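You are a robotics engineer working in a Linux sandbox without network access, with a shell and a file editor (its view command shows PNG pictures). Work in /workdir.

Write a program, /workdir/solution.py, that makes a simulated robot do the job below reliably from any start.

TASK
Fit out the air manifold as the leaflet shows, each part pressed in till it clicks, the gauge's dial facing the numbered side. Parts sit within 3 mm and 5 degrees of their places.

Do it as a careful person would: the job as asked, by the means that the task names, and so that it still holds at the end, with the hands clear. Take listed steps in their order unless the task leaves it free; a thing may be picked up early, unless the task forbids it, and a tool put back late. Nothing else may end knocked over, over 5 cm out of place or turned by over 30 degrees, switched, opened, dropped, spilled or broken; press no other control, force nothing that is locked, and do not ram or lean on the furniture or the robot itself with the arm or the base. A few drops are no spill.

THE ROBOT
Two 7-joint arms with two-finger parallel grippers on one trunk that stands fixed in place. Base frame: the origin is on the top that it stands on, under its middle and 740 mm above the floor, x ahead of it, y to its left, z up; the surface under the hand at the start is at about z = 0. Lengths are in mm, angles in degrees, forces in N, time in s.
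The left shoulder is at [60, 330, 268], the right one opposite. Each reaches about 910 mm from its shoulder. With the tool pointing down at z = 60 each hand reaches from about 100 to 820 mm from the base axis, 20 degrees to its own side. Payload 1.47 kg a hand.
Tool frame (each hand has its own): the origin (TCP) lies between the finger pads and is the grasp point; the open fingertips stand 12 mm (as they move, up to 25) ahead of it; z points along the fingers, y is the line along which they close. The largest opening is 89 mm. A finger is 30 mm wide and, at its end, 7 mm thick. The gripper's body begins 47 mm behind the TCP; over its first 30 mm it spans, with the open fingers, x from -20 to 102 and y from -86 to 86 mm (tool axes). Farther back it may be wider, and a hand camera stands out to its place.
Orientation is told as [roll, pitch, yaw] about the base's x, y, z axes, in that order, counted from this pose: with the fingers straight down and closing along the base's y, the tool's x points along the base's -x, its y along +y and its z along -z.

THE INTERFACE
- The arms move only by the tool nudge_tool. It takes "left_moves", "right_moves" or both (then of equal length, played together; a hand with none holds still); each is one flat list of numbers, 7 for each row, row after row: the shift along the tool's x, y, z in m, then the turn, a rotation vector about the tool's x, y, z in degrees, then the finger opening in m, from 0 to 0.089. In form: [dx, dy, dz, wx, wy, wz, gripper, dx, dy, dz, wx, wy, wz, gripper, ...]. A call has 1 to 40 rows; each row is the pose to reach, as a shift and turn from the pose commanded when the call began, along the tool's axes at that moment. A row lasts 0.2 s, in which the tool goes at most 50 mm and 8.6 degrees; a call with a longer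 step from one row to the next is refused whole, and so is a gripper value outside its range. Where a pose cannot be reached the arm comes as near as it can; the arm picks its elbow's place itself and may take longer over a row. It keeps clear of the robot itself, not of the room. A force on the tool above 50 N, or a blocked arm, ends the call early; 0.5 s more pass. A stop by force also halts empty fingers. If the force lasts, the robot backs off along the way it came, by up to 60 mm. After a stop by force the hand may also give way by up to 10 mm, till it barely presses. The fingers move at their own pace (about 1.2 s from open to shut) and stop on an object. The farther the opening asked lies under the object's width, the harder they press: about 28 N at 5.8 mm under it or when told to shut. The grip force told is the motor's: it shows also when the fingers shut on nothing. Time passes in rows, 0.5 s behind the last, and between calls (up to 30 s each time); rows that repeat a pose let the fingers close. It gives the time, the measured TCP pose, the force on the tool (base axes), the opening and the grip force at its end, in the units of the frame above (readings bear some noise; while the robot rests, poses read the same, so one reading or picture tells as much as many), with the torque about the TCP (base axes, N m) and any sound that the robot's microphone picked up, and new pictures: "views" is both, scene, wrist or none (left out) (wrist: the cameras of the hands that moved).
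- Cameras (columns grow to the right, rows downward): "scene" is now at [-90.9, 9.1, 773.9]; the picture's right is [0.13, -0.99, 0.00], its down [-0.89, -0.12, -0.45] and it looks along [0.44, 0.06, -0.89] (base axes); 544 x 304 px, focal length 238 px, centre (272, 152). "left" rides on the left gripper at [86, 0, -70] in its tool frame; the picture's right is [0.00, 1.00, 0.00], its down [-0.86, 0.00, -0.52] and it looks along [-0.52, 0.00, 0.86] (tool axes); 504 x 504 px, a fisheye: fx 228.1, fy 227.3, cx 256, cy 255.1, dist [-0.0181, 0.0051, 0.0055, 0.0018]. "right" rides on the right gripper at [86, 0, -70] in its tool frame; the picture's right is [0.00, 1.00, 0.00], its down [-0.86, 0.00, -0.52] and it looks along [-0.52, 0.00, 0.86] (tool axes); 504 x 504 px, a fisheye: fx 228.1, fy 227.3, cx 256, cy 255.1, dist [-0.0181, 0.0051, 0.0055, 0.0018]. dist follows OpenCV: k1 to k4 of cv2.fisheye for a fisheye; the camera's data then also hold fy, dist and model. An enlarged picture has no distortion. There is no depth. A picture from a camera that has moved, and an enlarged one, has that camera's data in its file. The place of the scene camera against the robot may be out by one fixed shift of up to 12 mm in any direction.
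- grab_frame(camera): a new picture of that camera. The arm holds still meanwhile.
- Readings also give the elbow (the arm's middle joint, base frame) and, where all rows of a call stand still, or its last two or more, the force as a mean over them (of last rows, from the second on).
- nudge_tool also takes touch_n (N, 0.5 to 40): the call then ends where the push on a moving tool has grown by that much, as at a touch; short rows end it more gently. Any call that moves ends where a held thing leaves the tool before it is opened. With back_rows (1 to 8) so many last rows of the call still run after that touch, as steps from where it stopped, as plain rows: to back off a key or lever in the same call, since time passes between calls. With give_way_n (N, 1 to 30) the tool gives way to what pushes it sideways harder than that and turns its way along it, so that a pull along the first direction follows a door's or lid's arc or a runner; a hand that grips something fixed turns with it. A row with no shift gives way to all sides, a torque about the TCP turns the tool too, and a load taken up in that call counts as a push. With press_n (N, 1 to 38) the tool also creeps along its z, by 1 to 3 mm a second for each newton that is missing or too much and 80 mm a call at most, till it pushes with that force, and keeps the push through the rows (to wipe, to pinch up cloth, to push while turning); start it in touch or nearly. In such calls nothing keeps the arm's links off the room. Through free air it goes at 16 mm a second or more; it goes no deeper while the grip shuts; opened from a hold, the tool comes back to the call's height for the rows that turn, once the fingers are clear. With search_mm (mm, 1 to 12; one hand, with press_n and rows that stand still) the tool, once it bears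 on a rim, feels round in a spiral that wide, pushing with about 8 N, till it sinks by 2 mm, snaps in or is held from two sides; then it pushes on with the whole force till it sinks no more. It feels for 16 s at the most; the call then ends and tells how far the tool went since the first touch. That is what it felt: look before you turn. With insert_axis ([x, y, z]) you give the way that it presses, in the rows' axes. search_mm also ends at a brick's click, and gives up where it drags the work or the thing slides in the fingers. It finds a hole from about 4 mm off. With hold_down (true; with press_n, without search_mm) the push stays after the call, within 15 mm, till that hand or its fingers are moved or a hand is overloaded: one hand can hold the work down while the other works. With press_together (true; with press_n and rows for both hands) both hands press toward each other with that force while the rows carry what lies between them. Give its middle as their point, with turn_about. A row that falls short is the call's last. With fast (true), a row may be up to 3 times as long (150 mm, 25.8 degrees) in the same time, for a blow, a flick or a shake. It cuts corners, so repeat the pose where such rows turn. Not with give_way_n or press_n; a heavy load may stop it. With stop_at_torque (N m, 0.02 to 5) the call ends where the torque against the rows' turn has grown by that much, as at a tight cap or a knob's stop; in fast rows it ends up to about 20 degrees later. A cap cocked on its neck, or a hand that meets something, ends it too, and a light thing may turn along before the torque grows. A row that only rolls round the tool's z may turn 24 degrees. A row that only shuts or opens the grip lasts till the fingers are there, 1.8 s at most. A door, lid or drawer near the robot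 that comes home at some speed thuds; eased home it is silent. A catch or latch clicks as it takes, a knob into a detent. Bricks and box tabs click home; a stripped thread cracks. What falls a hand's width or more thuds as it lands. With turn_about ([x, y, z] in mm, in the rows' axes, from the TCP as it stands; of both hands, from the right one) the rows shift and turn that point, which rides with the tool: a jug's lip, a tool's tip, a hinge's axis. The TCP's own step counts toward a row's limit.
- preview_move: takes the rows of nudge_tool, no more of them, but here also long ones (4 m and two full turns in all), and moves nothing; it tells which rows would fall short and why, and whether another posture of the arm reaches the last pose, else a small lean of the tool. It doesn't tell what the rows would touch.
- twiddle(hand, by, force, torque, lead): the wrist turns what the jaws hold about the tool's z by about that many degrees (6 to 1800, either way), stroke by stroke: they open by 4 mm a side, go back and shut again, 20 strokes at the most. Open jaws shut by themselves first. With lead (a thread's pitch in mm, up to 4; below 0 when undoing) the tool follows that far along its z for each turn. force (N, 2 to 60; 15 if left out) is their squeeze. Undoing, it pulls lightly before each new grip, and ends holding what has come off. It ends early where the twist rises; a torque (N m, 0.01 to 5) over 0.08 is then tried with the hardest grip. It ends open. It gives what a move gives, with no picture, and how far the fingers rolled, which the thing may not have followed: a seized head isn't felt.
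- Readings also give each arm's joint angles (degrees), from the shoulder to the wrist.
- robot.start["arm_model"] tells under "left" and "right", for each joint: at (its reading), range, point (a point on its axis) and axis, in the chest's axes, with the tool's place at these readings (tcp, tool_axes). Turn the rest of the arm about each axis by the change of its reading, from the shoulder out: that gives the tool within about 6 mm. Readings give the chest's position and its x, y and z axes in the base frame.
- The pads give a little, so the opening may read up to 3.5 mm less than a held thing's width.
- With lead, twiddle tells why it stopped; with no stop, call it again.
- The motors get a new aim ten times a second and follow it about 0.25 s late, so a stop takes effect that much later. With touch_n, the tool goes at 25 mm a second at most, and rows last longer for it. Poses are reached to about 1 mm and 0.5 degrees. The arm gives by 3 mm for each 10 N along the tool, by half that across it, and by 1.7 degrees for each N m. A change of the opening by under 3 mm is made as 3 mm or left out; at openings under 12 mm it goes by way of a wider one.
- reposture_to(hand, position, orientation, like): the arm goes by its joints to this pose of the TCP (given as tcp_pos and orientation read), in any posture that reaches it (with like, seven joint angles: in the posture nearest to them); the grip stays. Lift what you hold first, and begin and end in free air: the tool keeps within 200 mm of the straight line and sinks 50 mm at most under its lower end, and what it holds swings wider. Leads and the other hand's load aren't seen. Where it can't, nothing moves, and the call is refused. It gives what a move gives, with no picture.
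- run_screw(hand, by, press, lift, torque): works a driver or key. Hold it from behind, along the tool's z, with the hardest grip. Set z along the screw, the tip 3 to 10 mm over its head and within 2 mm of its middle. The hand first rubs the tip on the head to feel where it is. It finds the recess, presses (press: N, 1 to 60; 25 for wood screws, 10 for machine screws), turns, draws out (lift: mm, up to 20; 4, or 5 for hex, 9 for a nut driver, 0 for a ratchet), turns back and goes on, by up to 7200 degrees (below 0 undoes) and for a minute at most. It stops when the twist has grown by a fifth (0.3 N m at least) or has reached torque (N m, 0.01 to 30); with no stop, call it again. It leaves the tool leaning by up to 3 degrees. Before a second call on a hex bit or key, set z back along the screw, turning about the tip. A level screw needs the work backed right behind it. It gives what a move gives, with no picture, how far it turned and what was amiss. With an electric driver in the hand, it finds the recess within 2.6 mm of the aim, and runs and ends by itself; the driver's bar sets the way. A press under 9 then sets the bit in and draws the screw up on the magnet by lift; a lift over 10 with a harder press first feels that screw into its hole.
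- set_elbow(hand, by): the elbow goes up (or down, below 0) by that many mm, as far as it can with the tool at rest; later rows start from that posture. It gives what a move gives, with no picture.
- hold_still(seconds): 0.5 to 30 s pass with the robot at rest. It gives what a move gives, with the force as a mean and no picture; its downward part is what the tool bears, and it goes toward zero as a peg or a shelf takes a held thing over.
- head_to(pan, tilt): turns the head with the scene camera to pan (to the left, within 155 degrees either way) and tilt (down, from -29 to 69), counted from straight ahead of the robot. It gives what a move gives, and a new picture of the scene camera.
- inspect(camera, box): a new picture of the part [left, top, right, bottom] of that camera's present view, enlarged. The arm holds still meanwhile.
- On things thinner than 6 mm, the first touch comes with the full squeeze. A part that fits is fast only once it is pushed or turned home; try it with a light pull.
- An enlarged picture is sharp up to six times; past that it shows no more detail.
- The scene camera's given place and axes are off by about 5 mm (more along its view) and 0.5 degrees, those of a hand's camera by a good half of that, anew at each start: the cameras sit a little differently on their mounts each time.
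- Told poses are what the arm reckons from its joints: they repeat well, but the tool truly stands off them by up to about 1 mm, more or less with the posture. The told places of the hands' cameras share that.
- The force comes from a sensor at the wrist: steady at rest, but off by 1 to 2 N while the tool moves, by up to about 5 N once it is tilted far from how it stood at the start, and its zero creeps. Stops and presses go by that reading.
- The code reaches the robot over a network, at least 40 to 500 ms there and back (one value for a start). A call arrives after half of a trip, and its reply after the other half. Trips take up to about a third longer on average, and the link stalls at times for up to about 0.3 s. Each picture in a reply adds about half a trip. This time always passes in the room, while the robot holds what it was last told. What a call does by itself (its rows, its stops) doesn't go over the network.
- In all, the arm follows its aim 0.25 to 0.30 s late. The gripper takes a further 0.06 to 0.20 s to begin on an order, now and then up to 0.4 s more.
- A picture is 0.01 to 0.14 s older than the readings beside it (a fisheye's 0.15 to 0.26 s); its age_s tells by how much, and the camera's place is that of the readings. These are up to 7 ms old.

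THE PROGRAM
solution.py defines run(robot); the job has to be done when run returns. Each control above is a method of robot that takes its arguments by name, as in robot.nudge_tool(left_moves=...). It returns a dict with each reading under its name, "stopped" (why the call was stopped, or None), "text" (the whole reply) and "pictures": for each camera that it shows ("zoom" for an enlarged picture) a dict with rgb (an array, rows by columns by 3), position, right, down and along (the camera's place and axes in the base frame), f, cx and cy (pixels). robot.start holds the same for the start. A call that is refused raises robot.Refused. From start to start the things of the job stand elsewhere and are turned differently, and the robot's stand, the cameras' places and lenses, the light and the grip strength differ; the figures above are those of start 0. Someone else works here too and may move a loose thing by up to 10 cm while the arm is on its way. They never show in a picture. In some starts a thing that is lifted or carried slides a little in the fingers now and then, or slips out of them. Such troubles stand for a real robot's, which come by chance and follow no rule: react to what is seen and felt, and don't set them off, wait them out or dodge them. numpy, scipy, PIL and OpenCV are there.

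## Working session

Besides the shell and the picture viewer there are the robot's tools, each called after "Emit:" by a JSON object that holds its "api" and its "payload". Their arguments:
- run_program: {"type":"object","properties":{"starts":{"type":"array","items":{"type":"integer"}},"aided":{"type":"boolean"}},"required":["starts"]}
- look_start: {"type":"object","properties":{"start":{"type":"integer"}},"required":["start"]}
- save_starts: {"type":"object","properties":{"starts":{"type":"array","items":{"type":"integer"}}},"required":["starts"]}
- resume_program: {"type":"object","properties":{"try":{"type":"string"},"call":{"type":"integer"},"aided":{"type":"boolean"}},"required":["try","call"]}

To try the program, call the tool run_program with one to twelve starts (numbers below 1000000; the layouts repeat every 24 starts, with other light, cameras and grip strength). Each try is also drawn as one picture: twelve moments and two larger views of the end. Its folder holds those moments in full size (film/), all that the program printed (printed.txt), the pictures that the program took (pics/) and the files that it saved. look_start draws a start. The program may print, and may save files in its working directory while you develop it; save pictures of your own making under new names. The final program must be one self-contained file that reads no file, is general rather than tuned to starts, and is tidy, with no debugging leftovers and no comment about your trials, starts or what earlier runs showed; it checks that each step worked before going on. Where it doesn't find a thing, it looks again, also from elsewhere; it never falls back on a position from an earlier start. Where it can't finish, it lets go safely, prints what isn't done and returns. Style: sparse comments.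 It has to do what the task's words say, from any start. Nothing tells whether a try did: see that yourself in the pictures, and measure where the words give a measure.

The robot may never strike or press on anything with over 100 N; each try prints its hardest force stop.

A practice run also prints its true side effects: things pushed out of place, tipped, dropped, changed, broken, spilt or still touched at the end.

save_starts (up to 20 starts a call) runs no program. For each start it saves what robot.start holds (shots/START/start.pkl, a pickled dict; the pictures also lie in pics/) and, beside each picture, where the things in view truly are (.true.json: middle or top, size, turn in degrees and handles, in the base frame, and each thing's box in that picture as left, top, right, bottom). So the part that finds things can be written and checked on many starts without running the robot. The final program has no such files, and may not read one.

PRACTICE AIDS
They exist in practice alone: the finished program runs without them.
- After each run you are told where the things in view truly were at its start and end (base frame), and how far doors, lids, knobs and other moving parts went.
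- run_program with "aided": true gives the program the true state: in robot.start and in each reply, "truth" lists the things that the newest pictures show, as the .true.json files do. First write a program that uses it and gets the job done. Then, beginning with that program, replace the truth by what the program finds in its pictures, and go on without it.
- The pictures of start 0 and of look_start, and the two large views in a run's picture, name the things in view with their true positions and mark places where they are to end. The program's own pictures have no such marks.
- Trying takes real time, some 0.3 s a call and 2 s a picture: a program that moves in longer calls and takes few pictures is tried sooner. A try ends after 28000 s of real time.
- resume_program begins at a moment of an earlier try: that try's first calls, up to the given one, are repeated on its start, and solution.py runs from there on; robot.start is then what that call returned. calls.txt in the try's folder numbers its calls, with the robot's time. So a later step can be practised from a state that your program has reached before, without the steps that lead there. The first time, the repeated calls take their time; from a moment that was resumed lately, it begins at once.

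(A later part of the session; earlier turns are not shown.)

```bash
cd /workdir && wc -l src/*.py && cat dev/mk.sh dev/main1.py dev/rec.py && cat src/a_geom.py src/b_body.py
```

```text
  137 src/a_geom.py
  150 src/b_body.py
  203 src/c_shape.py
  208 src/d_view.py
  168 src/d_wfind.py
  167 src/d_xroom.py
  282 src/e_hand.py
  529 src/f_job.py
 1844 total
#!/bin/bash
cd /workdir; (cat src/*.py dev/rec.py dev/main1.py; echo "ORDER=${1:-list(range(15))}") > solution.py; python3 -c "import ast;ast.parse(open('solution.py').read())"


def run(robot):
    rec=Rec(robot); job=rec.job=Job(rec); t=time.time()
    try:
        job.prepare(); log('prepared',round(time.time()-t),rec.last['time'],rec.n)
        for kind,n in [STEPS[i] for i in ORDER]:
            log('==',kind.name,n,round(time.time()-t),rec.last['time'],rec.n); job.fit(kind,n)
        for h in job.hands: h.park()
    except Exception: log(traceback.format_exc())
    log('end',round(time.time()-t),rec.last['time'],rec.n)


import pickle, time, traceback
np.set_printoptions(precision=1, suppress=True, linewidth=200)
LOG = open("log.txt", "w")
def log(*a): print(*a, file=LOG, flush=True)
def snap(job):
    r = job.room; P = lambda p: p and (p.kind.name, p.T, p.score)
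    return dict(block=r.block, middle=r.middle, fitted=[(k.name, n) for k, n in r.fitted], loose=[P(p) for p in r.loose],
                cards=[(b.T, b.half) for b in r.cards], clutter=cv2.imencode(".png", r.clutter.astype("u1"))[1],
                hands={h.name: dict(correction=h.correction, tint=h.tint, T=h.T, q=h.q, width=h.width, aim=h.aim, opening=h.opening, load=P(h.load)) for h in job.hands})
class Rec:
    def __init__(s, robot):
        s.r = robot; s.start = robot.start; s.Refused = robot.Refused; s.calls = []; s.job = None; s.f = open("rec.pkl", "wb"); s.n = 0
        pickle.dump(("start", {}, s.strip(robot.start), ""), s.f); s.last = dict(robot.start)
    def strip(s, r):
        r = dict(r); r["pictures"] = {c: {**{k: v for k, v in p.items() if k != "rgb"}, "png": cv2.imencode(".png", p["rgb"], [cv2.IMWRITE_PNG_COMPRESSION, 1])[1]} for c, p in r.get("pictures", {}).items()}
        return r
    def __getattr__(s, n):
        def f(**k):
            s.n += 1
            tag = snap(s.job) if s.job and n == "inspect" else ""
            try: r = getattr(s.r, n)(**k)
            except s.r.Refused as e:
                log("REFUSED", s.n, n, str(e)[:200]); pickle.dump((n, k, str(e), tag), s.f); s.f.flush(); raise
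            pickle.dump((n, k, s.strip(r), tag), s.f); s.f.flush(); s.last.update(r)
            if n == "reposture_to":
                d = np.array(r[k["hand"] + "_joint angles"]) - k["like"]
                if np.abs(d).max() > 10: log("posture off", s.n, d, np.array(k["like"]))
            if r.get("stopped") and "as was asked" not in r["stopped"]: log("STOP", s.n, n, r["stopped"][:150])
            if "out of reach" in r["text"] or "fall short" in r["text"]: log("SHORT", s.n, n, [l[:100] for l in r["text"].split("\n") if "reach" in l or "short" in l])
            for l in r["text"].split("\n"):
                if l.startswith("heard") and "snap" not in l: log("SOUND", s.n, l[:100])
            return r
        return f
"""Fits out the air manifold as its leaflet shows: cartridges, collets, plugs, then the gauge."""
import copy
import heapq
from collections import namedtuple

import cv2
import numpy as np
from scipy.optimize import least_squares
from scipy.spatial import cKDTree
from scipy.spatial.transform import Rotation

HANDS = ("left", "right")
EX, EY, EZ = np.eye(3)
DOWN = np.diag([-1.0, 1.0, -1.0])


class Trouble(Exception):
    """A step did not work; the caller looks again or gives up."""


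class Lost(Trouble):
    """A held part is gone from the fingers."""

    def __init__(self, text, place):
        super().__init__(text)
        self.place = place


class Moved(Trouble):
    """The block is no longer where it was measured."""


# ---------------------------------------------------------------- geometry

def unit(v):
    v = np.asarray(v, float)
    return v / (np.linalg.norm(v, axis=-1, keepdims=True) + 1e-12)


def norm(v):
    return np.linalg.norm(v, axis=-1)


def turn(vector):
    return Rotation.from_rotvec(np.asarray(vector, float), degrees=True).as_matrix()


def turn_vector(R):
    return Rotation.from_matrix(R).as_rotvec(degrees=True)


def angle(a, b):
    return np.degrees(np.arccos(np.clip(np.sum(unit(a) * unit(b), -1), -1, 1)))


def pose(p=(0, 0, 0), R=np.eye(3)):
    T = np.eye(4)
    T[:3, :3], T[:3, 3] = R, p
    return T


def inverse(T):
    return pose(-T[:3, :3].T @ T[:3, 3], T[:3, :3].T)


def apply(T, points):
    return np.asarray(points, float) @ np.swapaxes(T[..., :3, :3], -1, -2) + (
        T[:3, 3] if T.ndim == 2 else T[..., None, :3, 3])


def shifted(T, offset):
    return pose(T[:3, 3] + offset, T[:3, :3])


def axes(z, x):
    z = unit(z)
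    x = unit(x - z * np.dot(x, z))
    return np.column_stack([x, np.cross(z, x), z])


def heading(degrees):
    a = np.radians(degrees)
    return np.stack([np.cos(a), np.sin(a), np.zeros_like(a)], -1)


def yaw_of(v):
    return float(np.degrees(np.arctan2(v[1], v[0])))


def tool_down(yaw, tilt=0.0):
    return turn(EZ * yaw) @ DOWN @ turn(EY * tilt)


def swing(a, b):
    """The shortest turn from one direction to another."""
    return turn(unit(np.cross(a, b)) * angle(a, b))


class Box:
    """A box whose edges along its own z are rounded, so that it also serves as a cylinder."""

    def __init__(self, T, half, radius=0.0, margin=0.0):
        self.T, self.half, self.radius, self.margin = T, np.array(half, float), radius, margin
        extent = np.abs(T[:3, :3]) @ self.half + margin
        self.low, self.high = T[:3, 3] - extent, T[:3, 3] + extent

    def distance(self, points):
        d = np.abs((points - self.T[:3, 3]) @ self.T[:3, :3]) - self.half
        x, y = d[..., 0] + self.radius, d[..., 1] + self.radius
        side = np.hypot(np.maximum(x, 0), np.maximum(y, 0)) + np.minimum(np.maximum(x, y), 0) - self.radius
        z = d[..., 2]
        outside = np.hypot(np.maximum(side, 0), np.maximum(z, 0))
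        return outside + np.minimum(np.maximum(side, z), 0) - self.margin


def slab(T, half_x, half_y, low, high, radius=0.0, margin=0.0):
    return Box(T @ pose((0, 0, (low + high) / 2)), (half_x, half_y, (high - low) / 2), radius, margin)


def rod(T, radius, low, high, margin=0.0):
    return slab(T, radius, radius, low, high, radius, margin)


def box_gap(spheres, boxes, far=30.0):
    """The least distance, up to `far`, from each set of spheres to the boxes."""
    flat = spheres.reshape(-1, 4)
    low, high = flat[:, :3] - flat[:, 3:] - far, flat[:, :3] + flat[:, 3:] + far
    lowest, highest = low.min(0), high.max(0)
    gap = np.full(len(flat), far)
    for box in boxes:
        if (box.high > lowest).all() and (box.low < highest).all():
            near = np.flatnonzero(low[:, 2] < box.high[2])
            near = near[(low[near, :2] < box.high[:2]).all(1) & (high[near] > box.low).all(1)]
            gap[near] = np.minimum(gap[near], box.distance(flat[near, :3]) - flat[near, 3])
    return gap.reshape(spheres.shape[:-1]).min(-1)


# ---------------------------------------------------------------- the robot's body

def chain(radius, count, a, b, end_radius=None):
    return np.linspace((*a, radius), (*b, end_radius or radius), count)


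def carried(T, spheres):
    return np.concatenate([apply(T, spheres[:, :3]), np.broadcast_to(spheres[:, 3:], (len(T), len(spheres), 1))], -1)


def sphere_gap(A, B):
    centres = (A[..., :3] ** 2).sum(-1)[..., None] + (B[..., :3] ** 2).sum(-1)[:, None] \
        - 2 * A[..., :3] @ B[..., :3].transpose(0, 2, 1)
    return (np.sqrt(np.maximum(centres, 0)) - A[..., 3:] - B[:, None, :, 3]).min((1, 2))


# Spheres (x, y, z, radius) on links 1 to 6 of the right arm, from its shoulder, all joints at zero.
LINKS = [
    np.vstack([chain(48, 2, (0, 0, -80), (0, 0, -40)), chain(50, 3, (0, -8, 0), (0, 50, 0))]),
    np.vstack([chain(50, 4, (0, 78, -5), (0, 78, 105)), chain(47, 2, (0, 40, 105), (0, 0, 105)),
               chain(43, 2, (0, 0, 145), (0, 0, 185))]),
    np.vstack([chain(44, 3, (0, 0, 220), (52, 0, 293)), chain(44, 2, (52, 32, 293), (52, -40, 293))]),
    np.vstack([chain(45, 4, (52, -78, 293), (-25, -78, 405)), chain(45, 2, (-25, -40, 405), (-25, 0, 405)),
               chain(41, 1, (-25, 0, 450), (-25, 0, 450))]),
    np.vstack([chain(41, 2, (-25, 0, 485), (-25, 0, 520)), chain(34, 3, (-25, -35, 560), (-25, -50, 630))]),
    np.vstack([chain(40, 2, (-25, -42, 635), (-25, 18, 635)), chain(42, 2, (-63, 0, 635), (-101, 0, 630)),
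               chain(40, 2, (-101, 0, 670), (-101, 0, 710))]),
]
# Spheres on the gripper's body and camera, in the tool frame.
PALM = np.vstack(
    [chain(r, 3, (0, r - 52, z), (0, 52 - r, z)) for r, z in ((29, -73), (33, -100), (37, -128))]
    + [chain(12, 4, (x, -38, -56), (x, 38, -56)) for x in (-14, 14)]
    + [chain(20, 2, (-42, 0, -88), (-42, 0, -102)), chain(9, 4, (42, 0, -110), (72, 0, -86)),
       [(86, 0, -74, 25)], chain(13, 2, (0, -42, -163), (0, 42, -163))])
CAMERA = pose((86, 0, -70), turn(EY * -31.15) @ turn(EZ * 90))
SIGHT = turn(EY * -15) @ EZ  # from the camera, the middle of what the fingers leave free
PAD = 15.0  # half the width of a finger
YIELD = 0.5  # the most that the arm gives along the tool, in mm for each newton
Plan = namedtuple("Plan", "cost way q")


def tip_depth(opening):
    """How far the fingertips stand ahead of the TCP: the linkage swings on a 55 mm arm."""
    return np.sqrt(55.0 ** 2 - (opening / 2 - 9) ** 2) - 30.2


def finger_spheres(opening):
    y, z = opening / 2, tip_depth(opening)
    one = np.vstack(
        [chain(0.5, 7, (-13.5, y + dy, z - 0.5), (13.5, y + dy, z - 0.5)) for dy in (0.5, 6.5)]
        + [chain(3.5, 5, (-11.5, y + 3.5, z - dz), (11.5, y + 3.5, z - dz)) for dz in (5, 13, 23, 35)]
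        + [chain(6, 3, (0, y + 6, z - 14), (0, y + 7, z - 36)),
           chain(14, 3, (0, y + 10, z - 50), (0, y + 29, z - 76))])
    return np.vstack([one, one * (1, -1, 1, 1)])


class Arm:
    """Kinematics of one arm, for many postures at once."""

    def __init__(self, model, chest):
        self.low, self.high = np.array(model["range"], float).T
        self._set_joints(apply(chest, model["point"]), unit(model["axis"]) @ chest[:3, :3].T)
        self.tool = chest @ pose(model["tcp"], axes(model["tool_axes"][2], np.array(model["tool_axes"][0])))
        frames = self.frames(-np.array([model["at"]], float))[0]
        self.tool = frames[6] @ self.tool
        self._set_joints(np.array([apply(F, p) for F, p in zip(frames, self.point)]),
                         np.einsum("jab,jb->ja", frames[:, :3, :3], self.axis))
        self.shoulder = self.point[1]
        self.links = [s * (1, self.axis[0, 2].round(), 1, 1) + (*self.shoulder, 0) for s in LINKS]
        self._sample_postures()

    def _set_joints(self, point, axis):
        self.point, self.axis = point, axis
        self.skew = np.cross(np.eye(3), axis[:, None, :])

    def _sample_postures(self):
        Q = np.random.default_rng(0).uniform((-170, -95, -110, 15, -165, -70, 0), (170, 105, 110, 176, 165, 170, 0),
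                                             (120000, 7))
        T = np.concatenate([self.frames(q)[:, 6] @ self.tool for q in np.split(Q, 40)])
        useful = (T[:, 0, 3] > -80) & (T[:, 2, 3] > -40) & (T[:, 2, 3] < 560)
        self.known, self.known_poses = Q[useful], T[useful]
        self.tree = cKDTree(self._key(self.known_poses))

    @staticmethod
    def _key(T):
        return np.hstack([T[:, :3, 3] - 120 * T[:, :3, 2], 130 * T[:, :3, 2]])

    def seeds(self, targets, count):
        """For each target the nearest sampled postures, their last joint turned to suit."""
        index = self.tree.query(self._key(targets), count)[1].reshape(len(targets), count)
        Q, R, x = self.known[index], self.known_poses[index, :3, :3], targets[:, None, :3, 0]
        roll = np.degrees(np.arctan2((x * R[..., 1]).sum(-1), (x * R[..., 0]).sum(-1)))
        Q[..., 6] = np.clip(roll * np.sign(self.axis[6] @ self.tool[:3, 2]), -160, 160)
        return Q

    def frames(self, Q):
        a = np.radians(Q)[..., None, None]
        R = np.eye(3) + np.sin(a) * self.skew + (1 - np.cos(a)) * (self.skew @ self.skew)
        F = np.zeros((len(Q), 7, 4, 4))
        F[..., :3, :3], F[..., 3, 3] = R, 1
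        F[..., :3, 3] = self.point - np.einsum("njab,jb->nja", R, self.point)
        for j in range(1, 7):
            F[:, j] = F[:, j - 1] @ F[:, j]
        return F

    def fk(self, q):
        return self.frames(np.array([q], float))[0, 6] @ self.tool

    def ik(self, targets, seeds, steps=40, spare=8.0):
        """Damped least squares from each seed; returns the postures and which of them arrived."""
        Q = np.array(seeds, float)
        targets = np.broadcast_to(targets, (len(Q), 4, 4))
        active = np.arange(len(Q))
        low, high = self.low + spare, self.high - spare
        for _ in range(steps):
            F = self.frames(Q[active])
            T, goal = F[:, 6] @ self.tool, targets[active]
            twist = Rotation.from_matrix(goal[:, :3, :3] @ T[:, :3, :3].transpose(0, 2, 1)).as_rotvec()
            error = np.hstack([goal[:, :3, 3] - T[:, :3, 3], 200 * twist])
            busy = norm(error) > 0.2
            active, F, T, error = active[busy], F[busy], T[busy], error[busy]
            if not len(active):
                break
            axis = np.einsum("njab,jb->nja", F[..., :3, :3], self.axis)
            point = np.einsum("njab,jb->nja", F[..., :3, :3], self.point) + F[..., :3, 3]
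            J = np.concatenate([np.cross(axis, T[:, None, :3, 3] - point), 200 * axis], -1)
            push = np.einsum("njk,nk->nj", J, error)
            J[((Q[active] <= low) & (push < 0)) | ((Q[active] >= high) & (push > 0))] = 0
            H = J.transpose(0, 2, 1) @ J + 100 * np.eye(6)
            step = np.degrees(J @ np.linalg.solve(H, error[..., None]))[..., 0]
            step *= np.minimum(1, 25 / (np.abs(step).max(1, keepdims=True) + 1e-9))
            Q[active] = np.clip(Q[active] + step, low, high)
        arrived = np.ones(len(Q), bool)
        arrived[active] = False
        return Q, arrived

    def link_spheres(self, F):
        return [carried(F[:, j], s) for j, s in enumerate(self.links)]


def trunk_boxes(arms):
    lean = pose((-10, 0, 110), turn(EY * -13.4))
    boxes = [rod(pose(), 51, 0, 90), slab(pose((-28, 0, 0)), 100, 36, 88, 112, 8), slab(lean, 27, 19, -10, 640),
             slab(pose((-115, 0, 0)), 60, 55, 720, 820)]
    for arm in arms:
        foot = pose((*arm.shoulder[:2], 0))
        boxes += [rod(foot, 47, 0, 200), rod(foot, 64, 0, 12), slab(shifted(foot, -70 * EX), 30, 28, 0, 65)]
    return boxes
```

```bash
cd /workdir && cat src/c_shape.py
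```

```text
# ---------------------------------------------------------------- the shapes of things

ANY, BRASS, BLUE, ORANGE, YELLOW, BRONZE, RED, STEEL, BLACK, PAPER = range(10)


def circle(radius, height, spacing):
    around = heading(np.linspace(0, 360, int(2 * np.pi * radius / spacing) + 4, endpoint=False))
    return radius * around + height * EZ, np.cross(EZ, around)


class Turned:
    """A body of revolution. Each corner of its outline is (radius, height, paint up to the next corner),
    with a last 0 where the corner shows only as part of the silhouette."""

    def __init__(self, *outline, T=np.eye(4)):
        self.T = T
        self.corners = np.array([c[:2] for c in outline], float)
        self.sides = np.roll(self.corners, -1, 0) - self.corners
        self.normals = unit(self.sides[:, ::-1] * (1, -1))
        rims = []
        for i, corner in enumerate(outline):
            if corner[0]:
                points, along = circle(*corner[:2], 2.0)
                faces = [n[0] * np.cross(along, EZ) + n[1] * EZ for n in self.normals[[i - 1, i]]]
                rims.append((points, along, np.stack(faces, 1), np.full(len(points), len(corner) == 3)))
        self.rims = [np.concatenate(r) for r in zip(*rims)]
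        spots = []
        for corner, side, normal, (_, _, paint, *_) in zip(self.corners, self.sides, self.normals, outline):
            count = int(round(norm(side) / 3.5))
            for share in (np.arange(count) + 0.5) / max(count, 1) if paint else ():
                points, along = circle(*corner + share * side, 3.5)
                spots.append(np.c_[points, normal[0] * np.cross(along, EZ) + normal[1] * EZ, [paint] * len(points)])
        self.spots = np.vstack(spots)
        tenths = np.round(self.corners * 10 + (0, 20)).astype(np.int32)
        section = cv2.fillPoly(np.zeros(tenths.max(0)[::-1] + 20, "u1"), [tenths], 1)
        self.solid = cv2.erode(section, np.ones((3, 3))) > 0

    def contains(self, points):
        row = np.clip(points[..., 2] * 10 + 20.5, 0, self.solid.shape[0] - 1).astype(int)
        return self.solid[row, np.minimum(norm(points[..., :2]) * 10 + 0.5, self.solid.shape[1] - 1).astype(int)]

    def edges(self, eye):
        points, along, faces, crisp = self.rims
        shown = crisp | (np.einsum("nfk,nk->nf", faces, eye - points).prod(1) < 0)
        points, along = [points[shown]], [along[shown]]
        for (r, h), side, (out, up) in zip(self.corners, self.sides, self.normals):
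            facing = (r - up / max(out, 1e-6) * (eye[2] - h)) / (norm(eye[:2]) + 1e-6)
            if out > 0.5 and abs(facing) < 1 and side[1] > 2:
                share = (np.arange(side[1] // 1.5) + 0.5)[:, None] / (side[1] // 1.5)
                for radial in heading(yaw_of(eye) + np.degrees(np.arccos(facing)) * np.array([1, -1])):
                    line = side[0] * radial + side[1] * EZ
                    points.append(r * radial + h * EZ + share * line)
                    along.append(np.tile(unit(line), (len(share), 1)))
        return np.vstack(points), np.vstack(along)


class Plate:
    """A box seen from above: the outline of its top face, and holes (x, y, radius) in it."""

    def __init__(self, half_x, half_y, height, paint, holes=(), spacing=4.0, T=np.eye(4)):
        self.T, self.box = T, slab(pose(), half_x, half_y, 0, height)
        rims = [(points + (x, y, 0), along) for x, y, r in holes for points, along in [circle(r, height, spacing / 2)]]
        for along, across, length, offset in ((EX, EY, half_x, half_y), (EY, EX, half_y, half_x)):
            line = np.linspace(5 - length, length - 5, int(2 * length / spacing))[:, None] * along + height * EZ
            rims += [(line + s * offset * across, np.tile(along, (len(line), 1))) for s in (1, -1)]
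        self.rims = [np.vstack(r) for r in zip(*rims)]
        grid = np.stack(np.meshgrid(*(np.linspace(4 - h, h - 4, int(h / spacing) + 2) for h in (half_x, half_y))), -1)
        grid = grid.reshape(-1, 2)
        for x, y, r in holes:
            grid = grid[norm(grid - (x, y)) > r + 2]
        self.spots = np.c_[grid, np.tile((height, 0, 0, 1, paint), (len(grid), 1))]

    def contains(self, points):
        return (np.abs(points - self.box.T[:3, 3]) < self.box.half - 0.2).all(-1)

    def edges(self, eye):
        return self.rims


Features = namedtuple("Features", "edges along spots paints")


def features(bodies, T, eye):
    """The edge points and the painted spots of the bodies that face the eye unhidden, in the base frame."""
    frames = [T @ body.T for body in bodies]
    edges, along, spots, paints = [], [], [], []
    for body, F in zip(bodies, frames):
        own_eye = apply(inverse(F), eye)
        points, tangents = body.edges(own_eye)
        squarely = (unit(own_eye - body.spots[:, :3]) * body.spots[:, 3:6]).sum(1)
        facing = body.spots[squarely > np.where(body.spots[:, 6] == STEEL, 0.8 * squarely.max(), 0.35)]
        edges.append(apply(F, points))
        along.append(tangents @ F[:3, :3].T)
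        spots.append(apply(F, facing[:, :3]))
        paints.append(facing[:, 6].astype(int))
    edges, along, spots, paints = map(np.concatenate, (edges, along, spots, paints))
    points = np.vstack([edges, spots])
    rays = points[:, None] + unit(eye - points)[:, None] * np.geomspace(0.6, 45, 16)[:, None]
    seen = ~np.any([body.contains(apply(inverse(F), rays)).any(1) for body, F in zip(bodies, frames)], 0)
    edge_seen, spot_seen = seen[:len(edges)], seen[len(edges):]
    return Features(edges[edge_seen], along[edge_seen], spots[spot_seen], paints[spot_seen])


def cartridge(r):
    return [Turned((r - 2.5, 0, ANY, 0), (r - 1.65, 0.7, BRASS), (r - 1.65, 2.8, ANY), (r - 1.65, 4.7, BRASS),
                   (r - 1.65, 8.2, ANY), (r - 1.65, 10.2, BRASS), (r - 1.65, 13.7, BRASS, 0), (r, 13.7, BRASS),
                   (r, 22.6, ANY), (r - 0.4, 23, BRASS, 0), (r - 3.75, 23, ANY), (r - 4.55, 21.9, BRASS),
                   (r - 4.55, 13, ANY), (r - 6.65, 11.6, BRASS), (r - 6.65, 0, ANY))]


def collet(r, paint):
    return [Turned((r - 3.2, 0, ANY, 0), (r - 2.3, 1.3, BRASS), (r - 2.3, 9.2, ANY, 0), (r, 9.2, paint),
                   (r, 16.2, ANY), (r - 0.8, 17, paint), (r - 3.3, 17, ANY), (r - 4.45, 15.8, paint),
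                   (r - 4.45, 9, BRASS), (r - 4.45, 0, ANY))]


def lying(tilt, height, middle, roll=0):
    return pose((0, 0, height), turn(EY * tilt) @ turn(EZ * roll)) @ pose((0, 0, -middle))


class Kind:
    """One sort of part. Its origin is the foot of its stem, and its z points to its head.

    `solids` are (radius, from, to), the stem first. Taken from the head's end, the fingertips reach down to
    `hold` and close to `width`. `rests` are the ways it lies about, `upsets` those after a fall.
    `seat` is the height of its foot when fitted, and `mouth` that of the hole it goes into."""

    def __init__(self, name, bodies, paint, solids, hold, width, rests, upsets, seat, mouth):
        self.name, self.bodies, self.paint, self.solids = name, bodies, paint, solids
        self.hold, self.width, self.seat, self.mouth = hold, width, seat, mouth
        self.rests, self.upsets = rests, upsets
        self.neck, self.length = solids[0][2], solids[-1][2]
        self.middle = EZ * self.length / 2
        self.skin = np.vstack([apply(body.T, np.vstack([body.rims[0], body.spots[:, :3]])) for body in bodies])

    def boxes(self, T):
        boxes = [rod(T, *solid) for solid in self.solids]
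        return boxes[:-1] + [rod(T @ DIAL, 19.6, 0, 20)] if self is GAUGE else boxes


class Part:
    """A part seen on the table, or held: then `T` is its pose in the tool frame."""

    def __init__(self, kind, T, score=1.0):
        self.kind, self.T, self.score = kind, T, score
        self.spoiled, self.use = [], "move"

    def middle(self):
        return apply(self.T, self.kind.middle)

    def spheres(self):
        along = [chain(r, 3, (0, 0, low + min(r, (high - low) / 2)), (0, 0, high - min(r, (high - low) / 2)))
                 for r, low, high in self.kind.solids]
        return carried(self.T[None], np.vstack(along))[0]


def ring(name, bodies, paint, r, stem, neck, length, seat, mouth):
    solids = [(stem, 0, neck), (r, neck, length)]
    upsets = [lying(180, length / 2, length / 2), lying(83, r - 0.4, length / 2)]
    return Kind(name, bodies, paint, solids, neck + 0.5, 2 * r, [pose()], upsets, seat, mouth)


def plug(name, bodies, paint, solids, hold, width, rests, upsets=()):
    return Kind(name, bodies, paint, solids, hold, width, [*rests, pose((0, 0, 4.5))], list(upsets), 32, 55)


LARGE = ring("large cartridge", cartridge(14.05), BRASS, 14.05, 12.4, 13.7, 23, 24, 38)
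SMALL = ring("small cartridge", cartridge(11.8), BRASS, 11.8, 10.15, 13.7, 23, 24, 38)
BLUE_COLLET = ring("blue collet", collet(11.75, BLUE), BLUE, 11.75, 9.5, 9.1, 17, 38, 47)
ORANGE_COLLET = ring("orange collet", collet(9.57, ORANGE), ORANGE, 9.57, 7.3, 9.1, 17, 38, 47)
HOSE_TAIL = plug("hose tail", [
    Turned((6, 0, ANY), (7, 0, STEEL), (7, 23.4, ANY), (9, 23.4, ANY), (9, 25, ANY), (5.6, 25, STEEL),
           (5.6, 39, ANY, 0), (6.4, 39, STEEL), (5.6, 45, ANY, 0), (6.4, 45, STEEL), (5.3, 51, ANY),
           (3.85, 51, ANY), (3.85, 24, ANY, 0), (6, 22, ANY, 0))],
    STEEL, [(7, 0, 23), (9, 23, 25), (6.4, 25, 51)], 29, 12.5, [lying(96, 9, 25.5)])
STOPPER = plug("stopper", [
    Turned((0, 0, YELLOW), (5.9, 0, ANY), (7.05, 1.2, YELLOW, 0), (7.05, 23, YELLOW), (9.9, 23, YELLOW),
           (9.9, 26, ANY), (8.4, 26, YELLOW, 0), (8.4, 41.5, ANY), (8, 42, YELLOW, 0), (0, 42, ANY))],
    YELLOW, [(7, 0, 23), (9.9, 23, 26), (8.4, 26, 42)], 29, 16.8, [lying(83, 9.6, 21)], [lying(180, 21, 21)])
SILENCER = plug("silencer", [
    Turned((0, 0, BRASS), (4, 0, ANY), (5, 1, BRASS, 0), (5, 23, BRASS, 0), (8.6, 23, BRASS), (8.6, 31, ANY),
           (7.5, 31, BRONZE, 0), (5.5, 48, ANY), (4.5, 49, BRONZE, 0), (0, 49, ANY))],
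    BRONZE, [(5, 0, 23), (9, 23, 31), (7.5, 31, 49)], 24, 16.5, [lying(90, 8, 24.5)])
# The gauge's dial faces along its y.
DIAL = pose((0, -10, 54.3), turn(EX * -90))
GAUGE = plug("gauge", [
    Turned((0, 0, BRASS), (4, 0, ANY), (5, 1, BRASS, 0), (5, 23, BRASS, 0), (7.5, 23, BRASS), (7.5, 31, ANY),
           (4, 31, BRASS, 0), (4, 36, ANY, 0), (0, 36, ANY)),
    Turned((0, 0, BLACK), (18.2, 0, ANY), (19.7, 1.5, BLACK), (19.7, 19.5, ANY), (17.5, 19.5, PAPER), (0, 19.5, ANY),
           T=DIAL)],
    BRASS, [(5, 0, 23), (8, 23, 35), (19.6, 35, 74)], 45, 20, [lying(90, 10, 37, -90), lying(90, 10, 37, 90)])
KINDS = (LARGE, SMALL, BLUE_COLLET, ORANGE_COLLET, HOSE_TAIL, STOPPER, SILENCER, GAUGE)

# The leaflet's steps: a kind of part and the number of its port.
STEPS = [(LARGE, 1), (LARGE, 2), (SMALL, 3), (LARGE, 4), (SMALL, 5),
         (BLUE_COLLET, 1), (BLUE_COLLET, 2), (ORANGE_COLLET, 3), (BLUE_COLLET, 4), (ORANGE_COLLET, 5),
         (HOSE_TAIL, 1), (STOPPER, 2), (HOSE_TAIL, 4), (SILENCER, 5), (GAUGE, 3)]

# The block's x runs from port 1 to port 5; its numbered side faces along -y.
PORTS, BLOCK_TOP = np.arange(-80.0, 81, 40), 38.0
BLOCK = [Plate(101.5, 21.8, BLOCK_TOP, RED, [(x, 0, r) for x, r in zip(PORTS, (13.5, 13.5, 11.4, 13.5, 11.4))])]
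```

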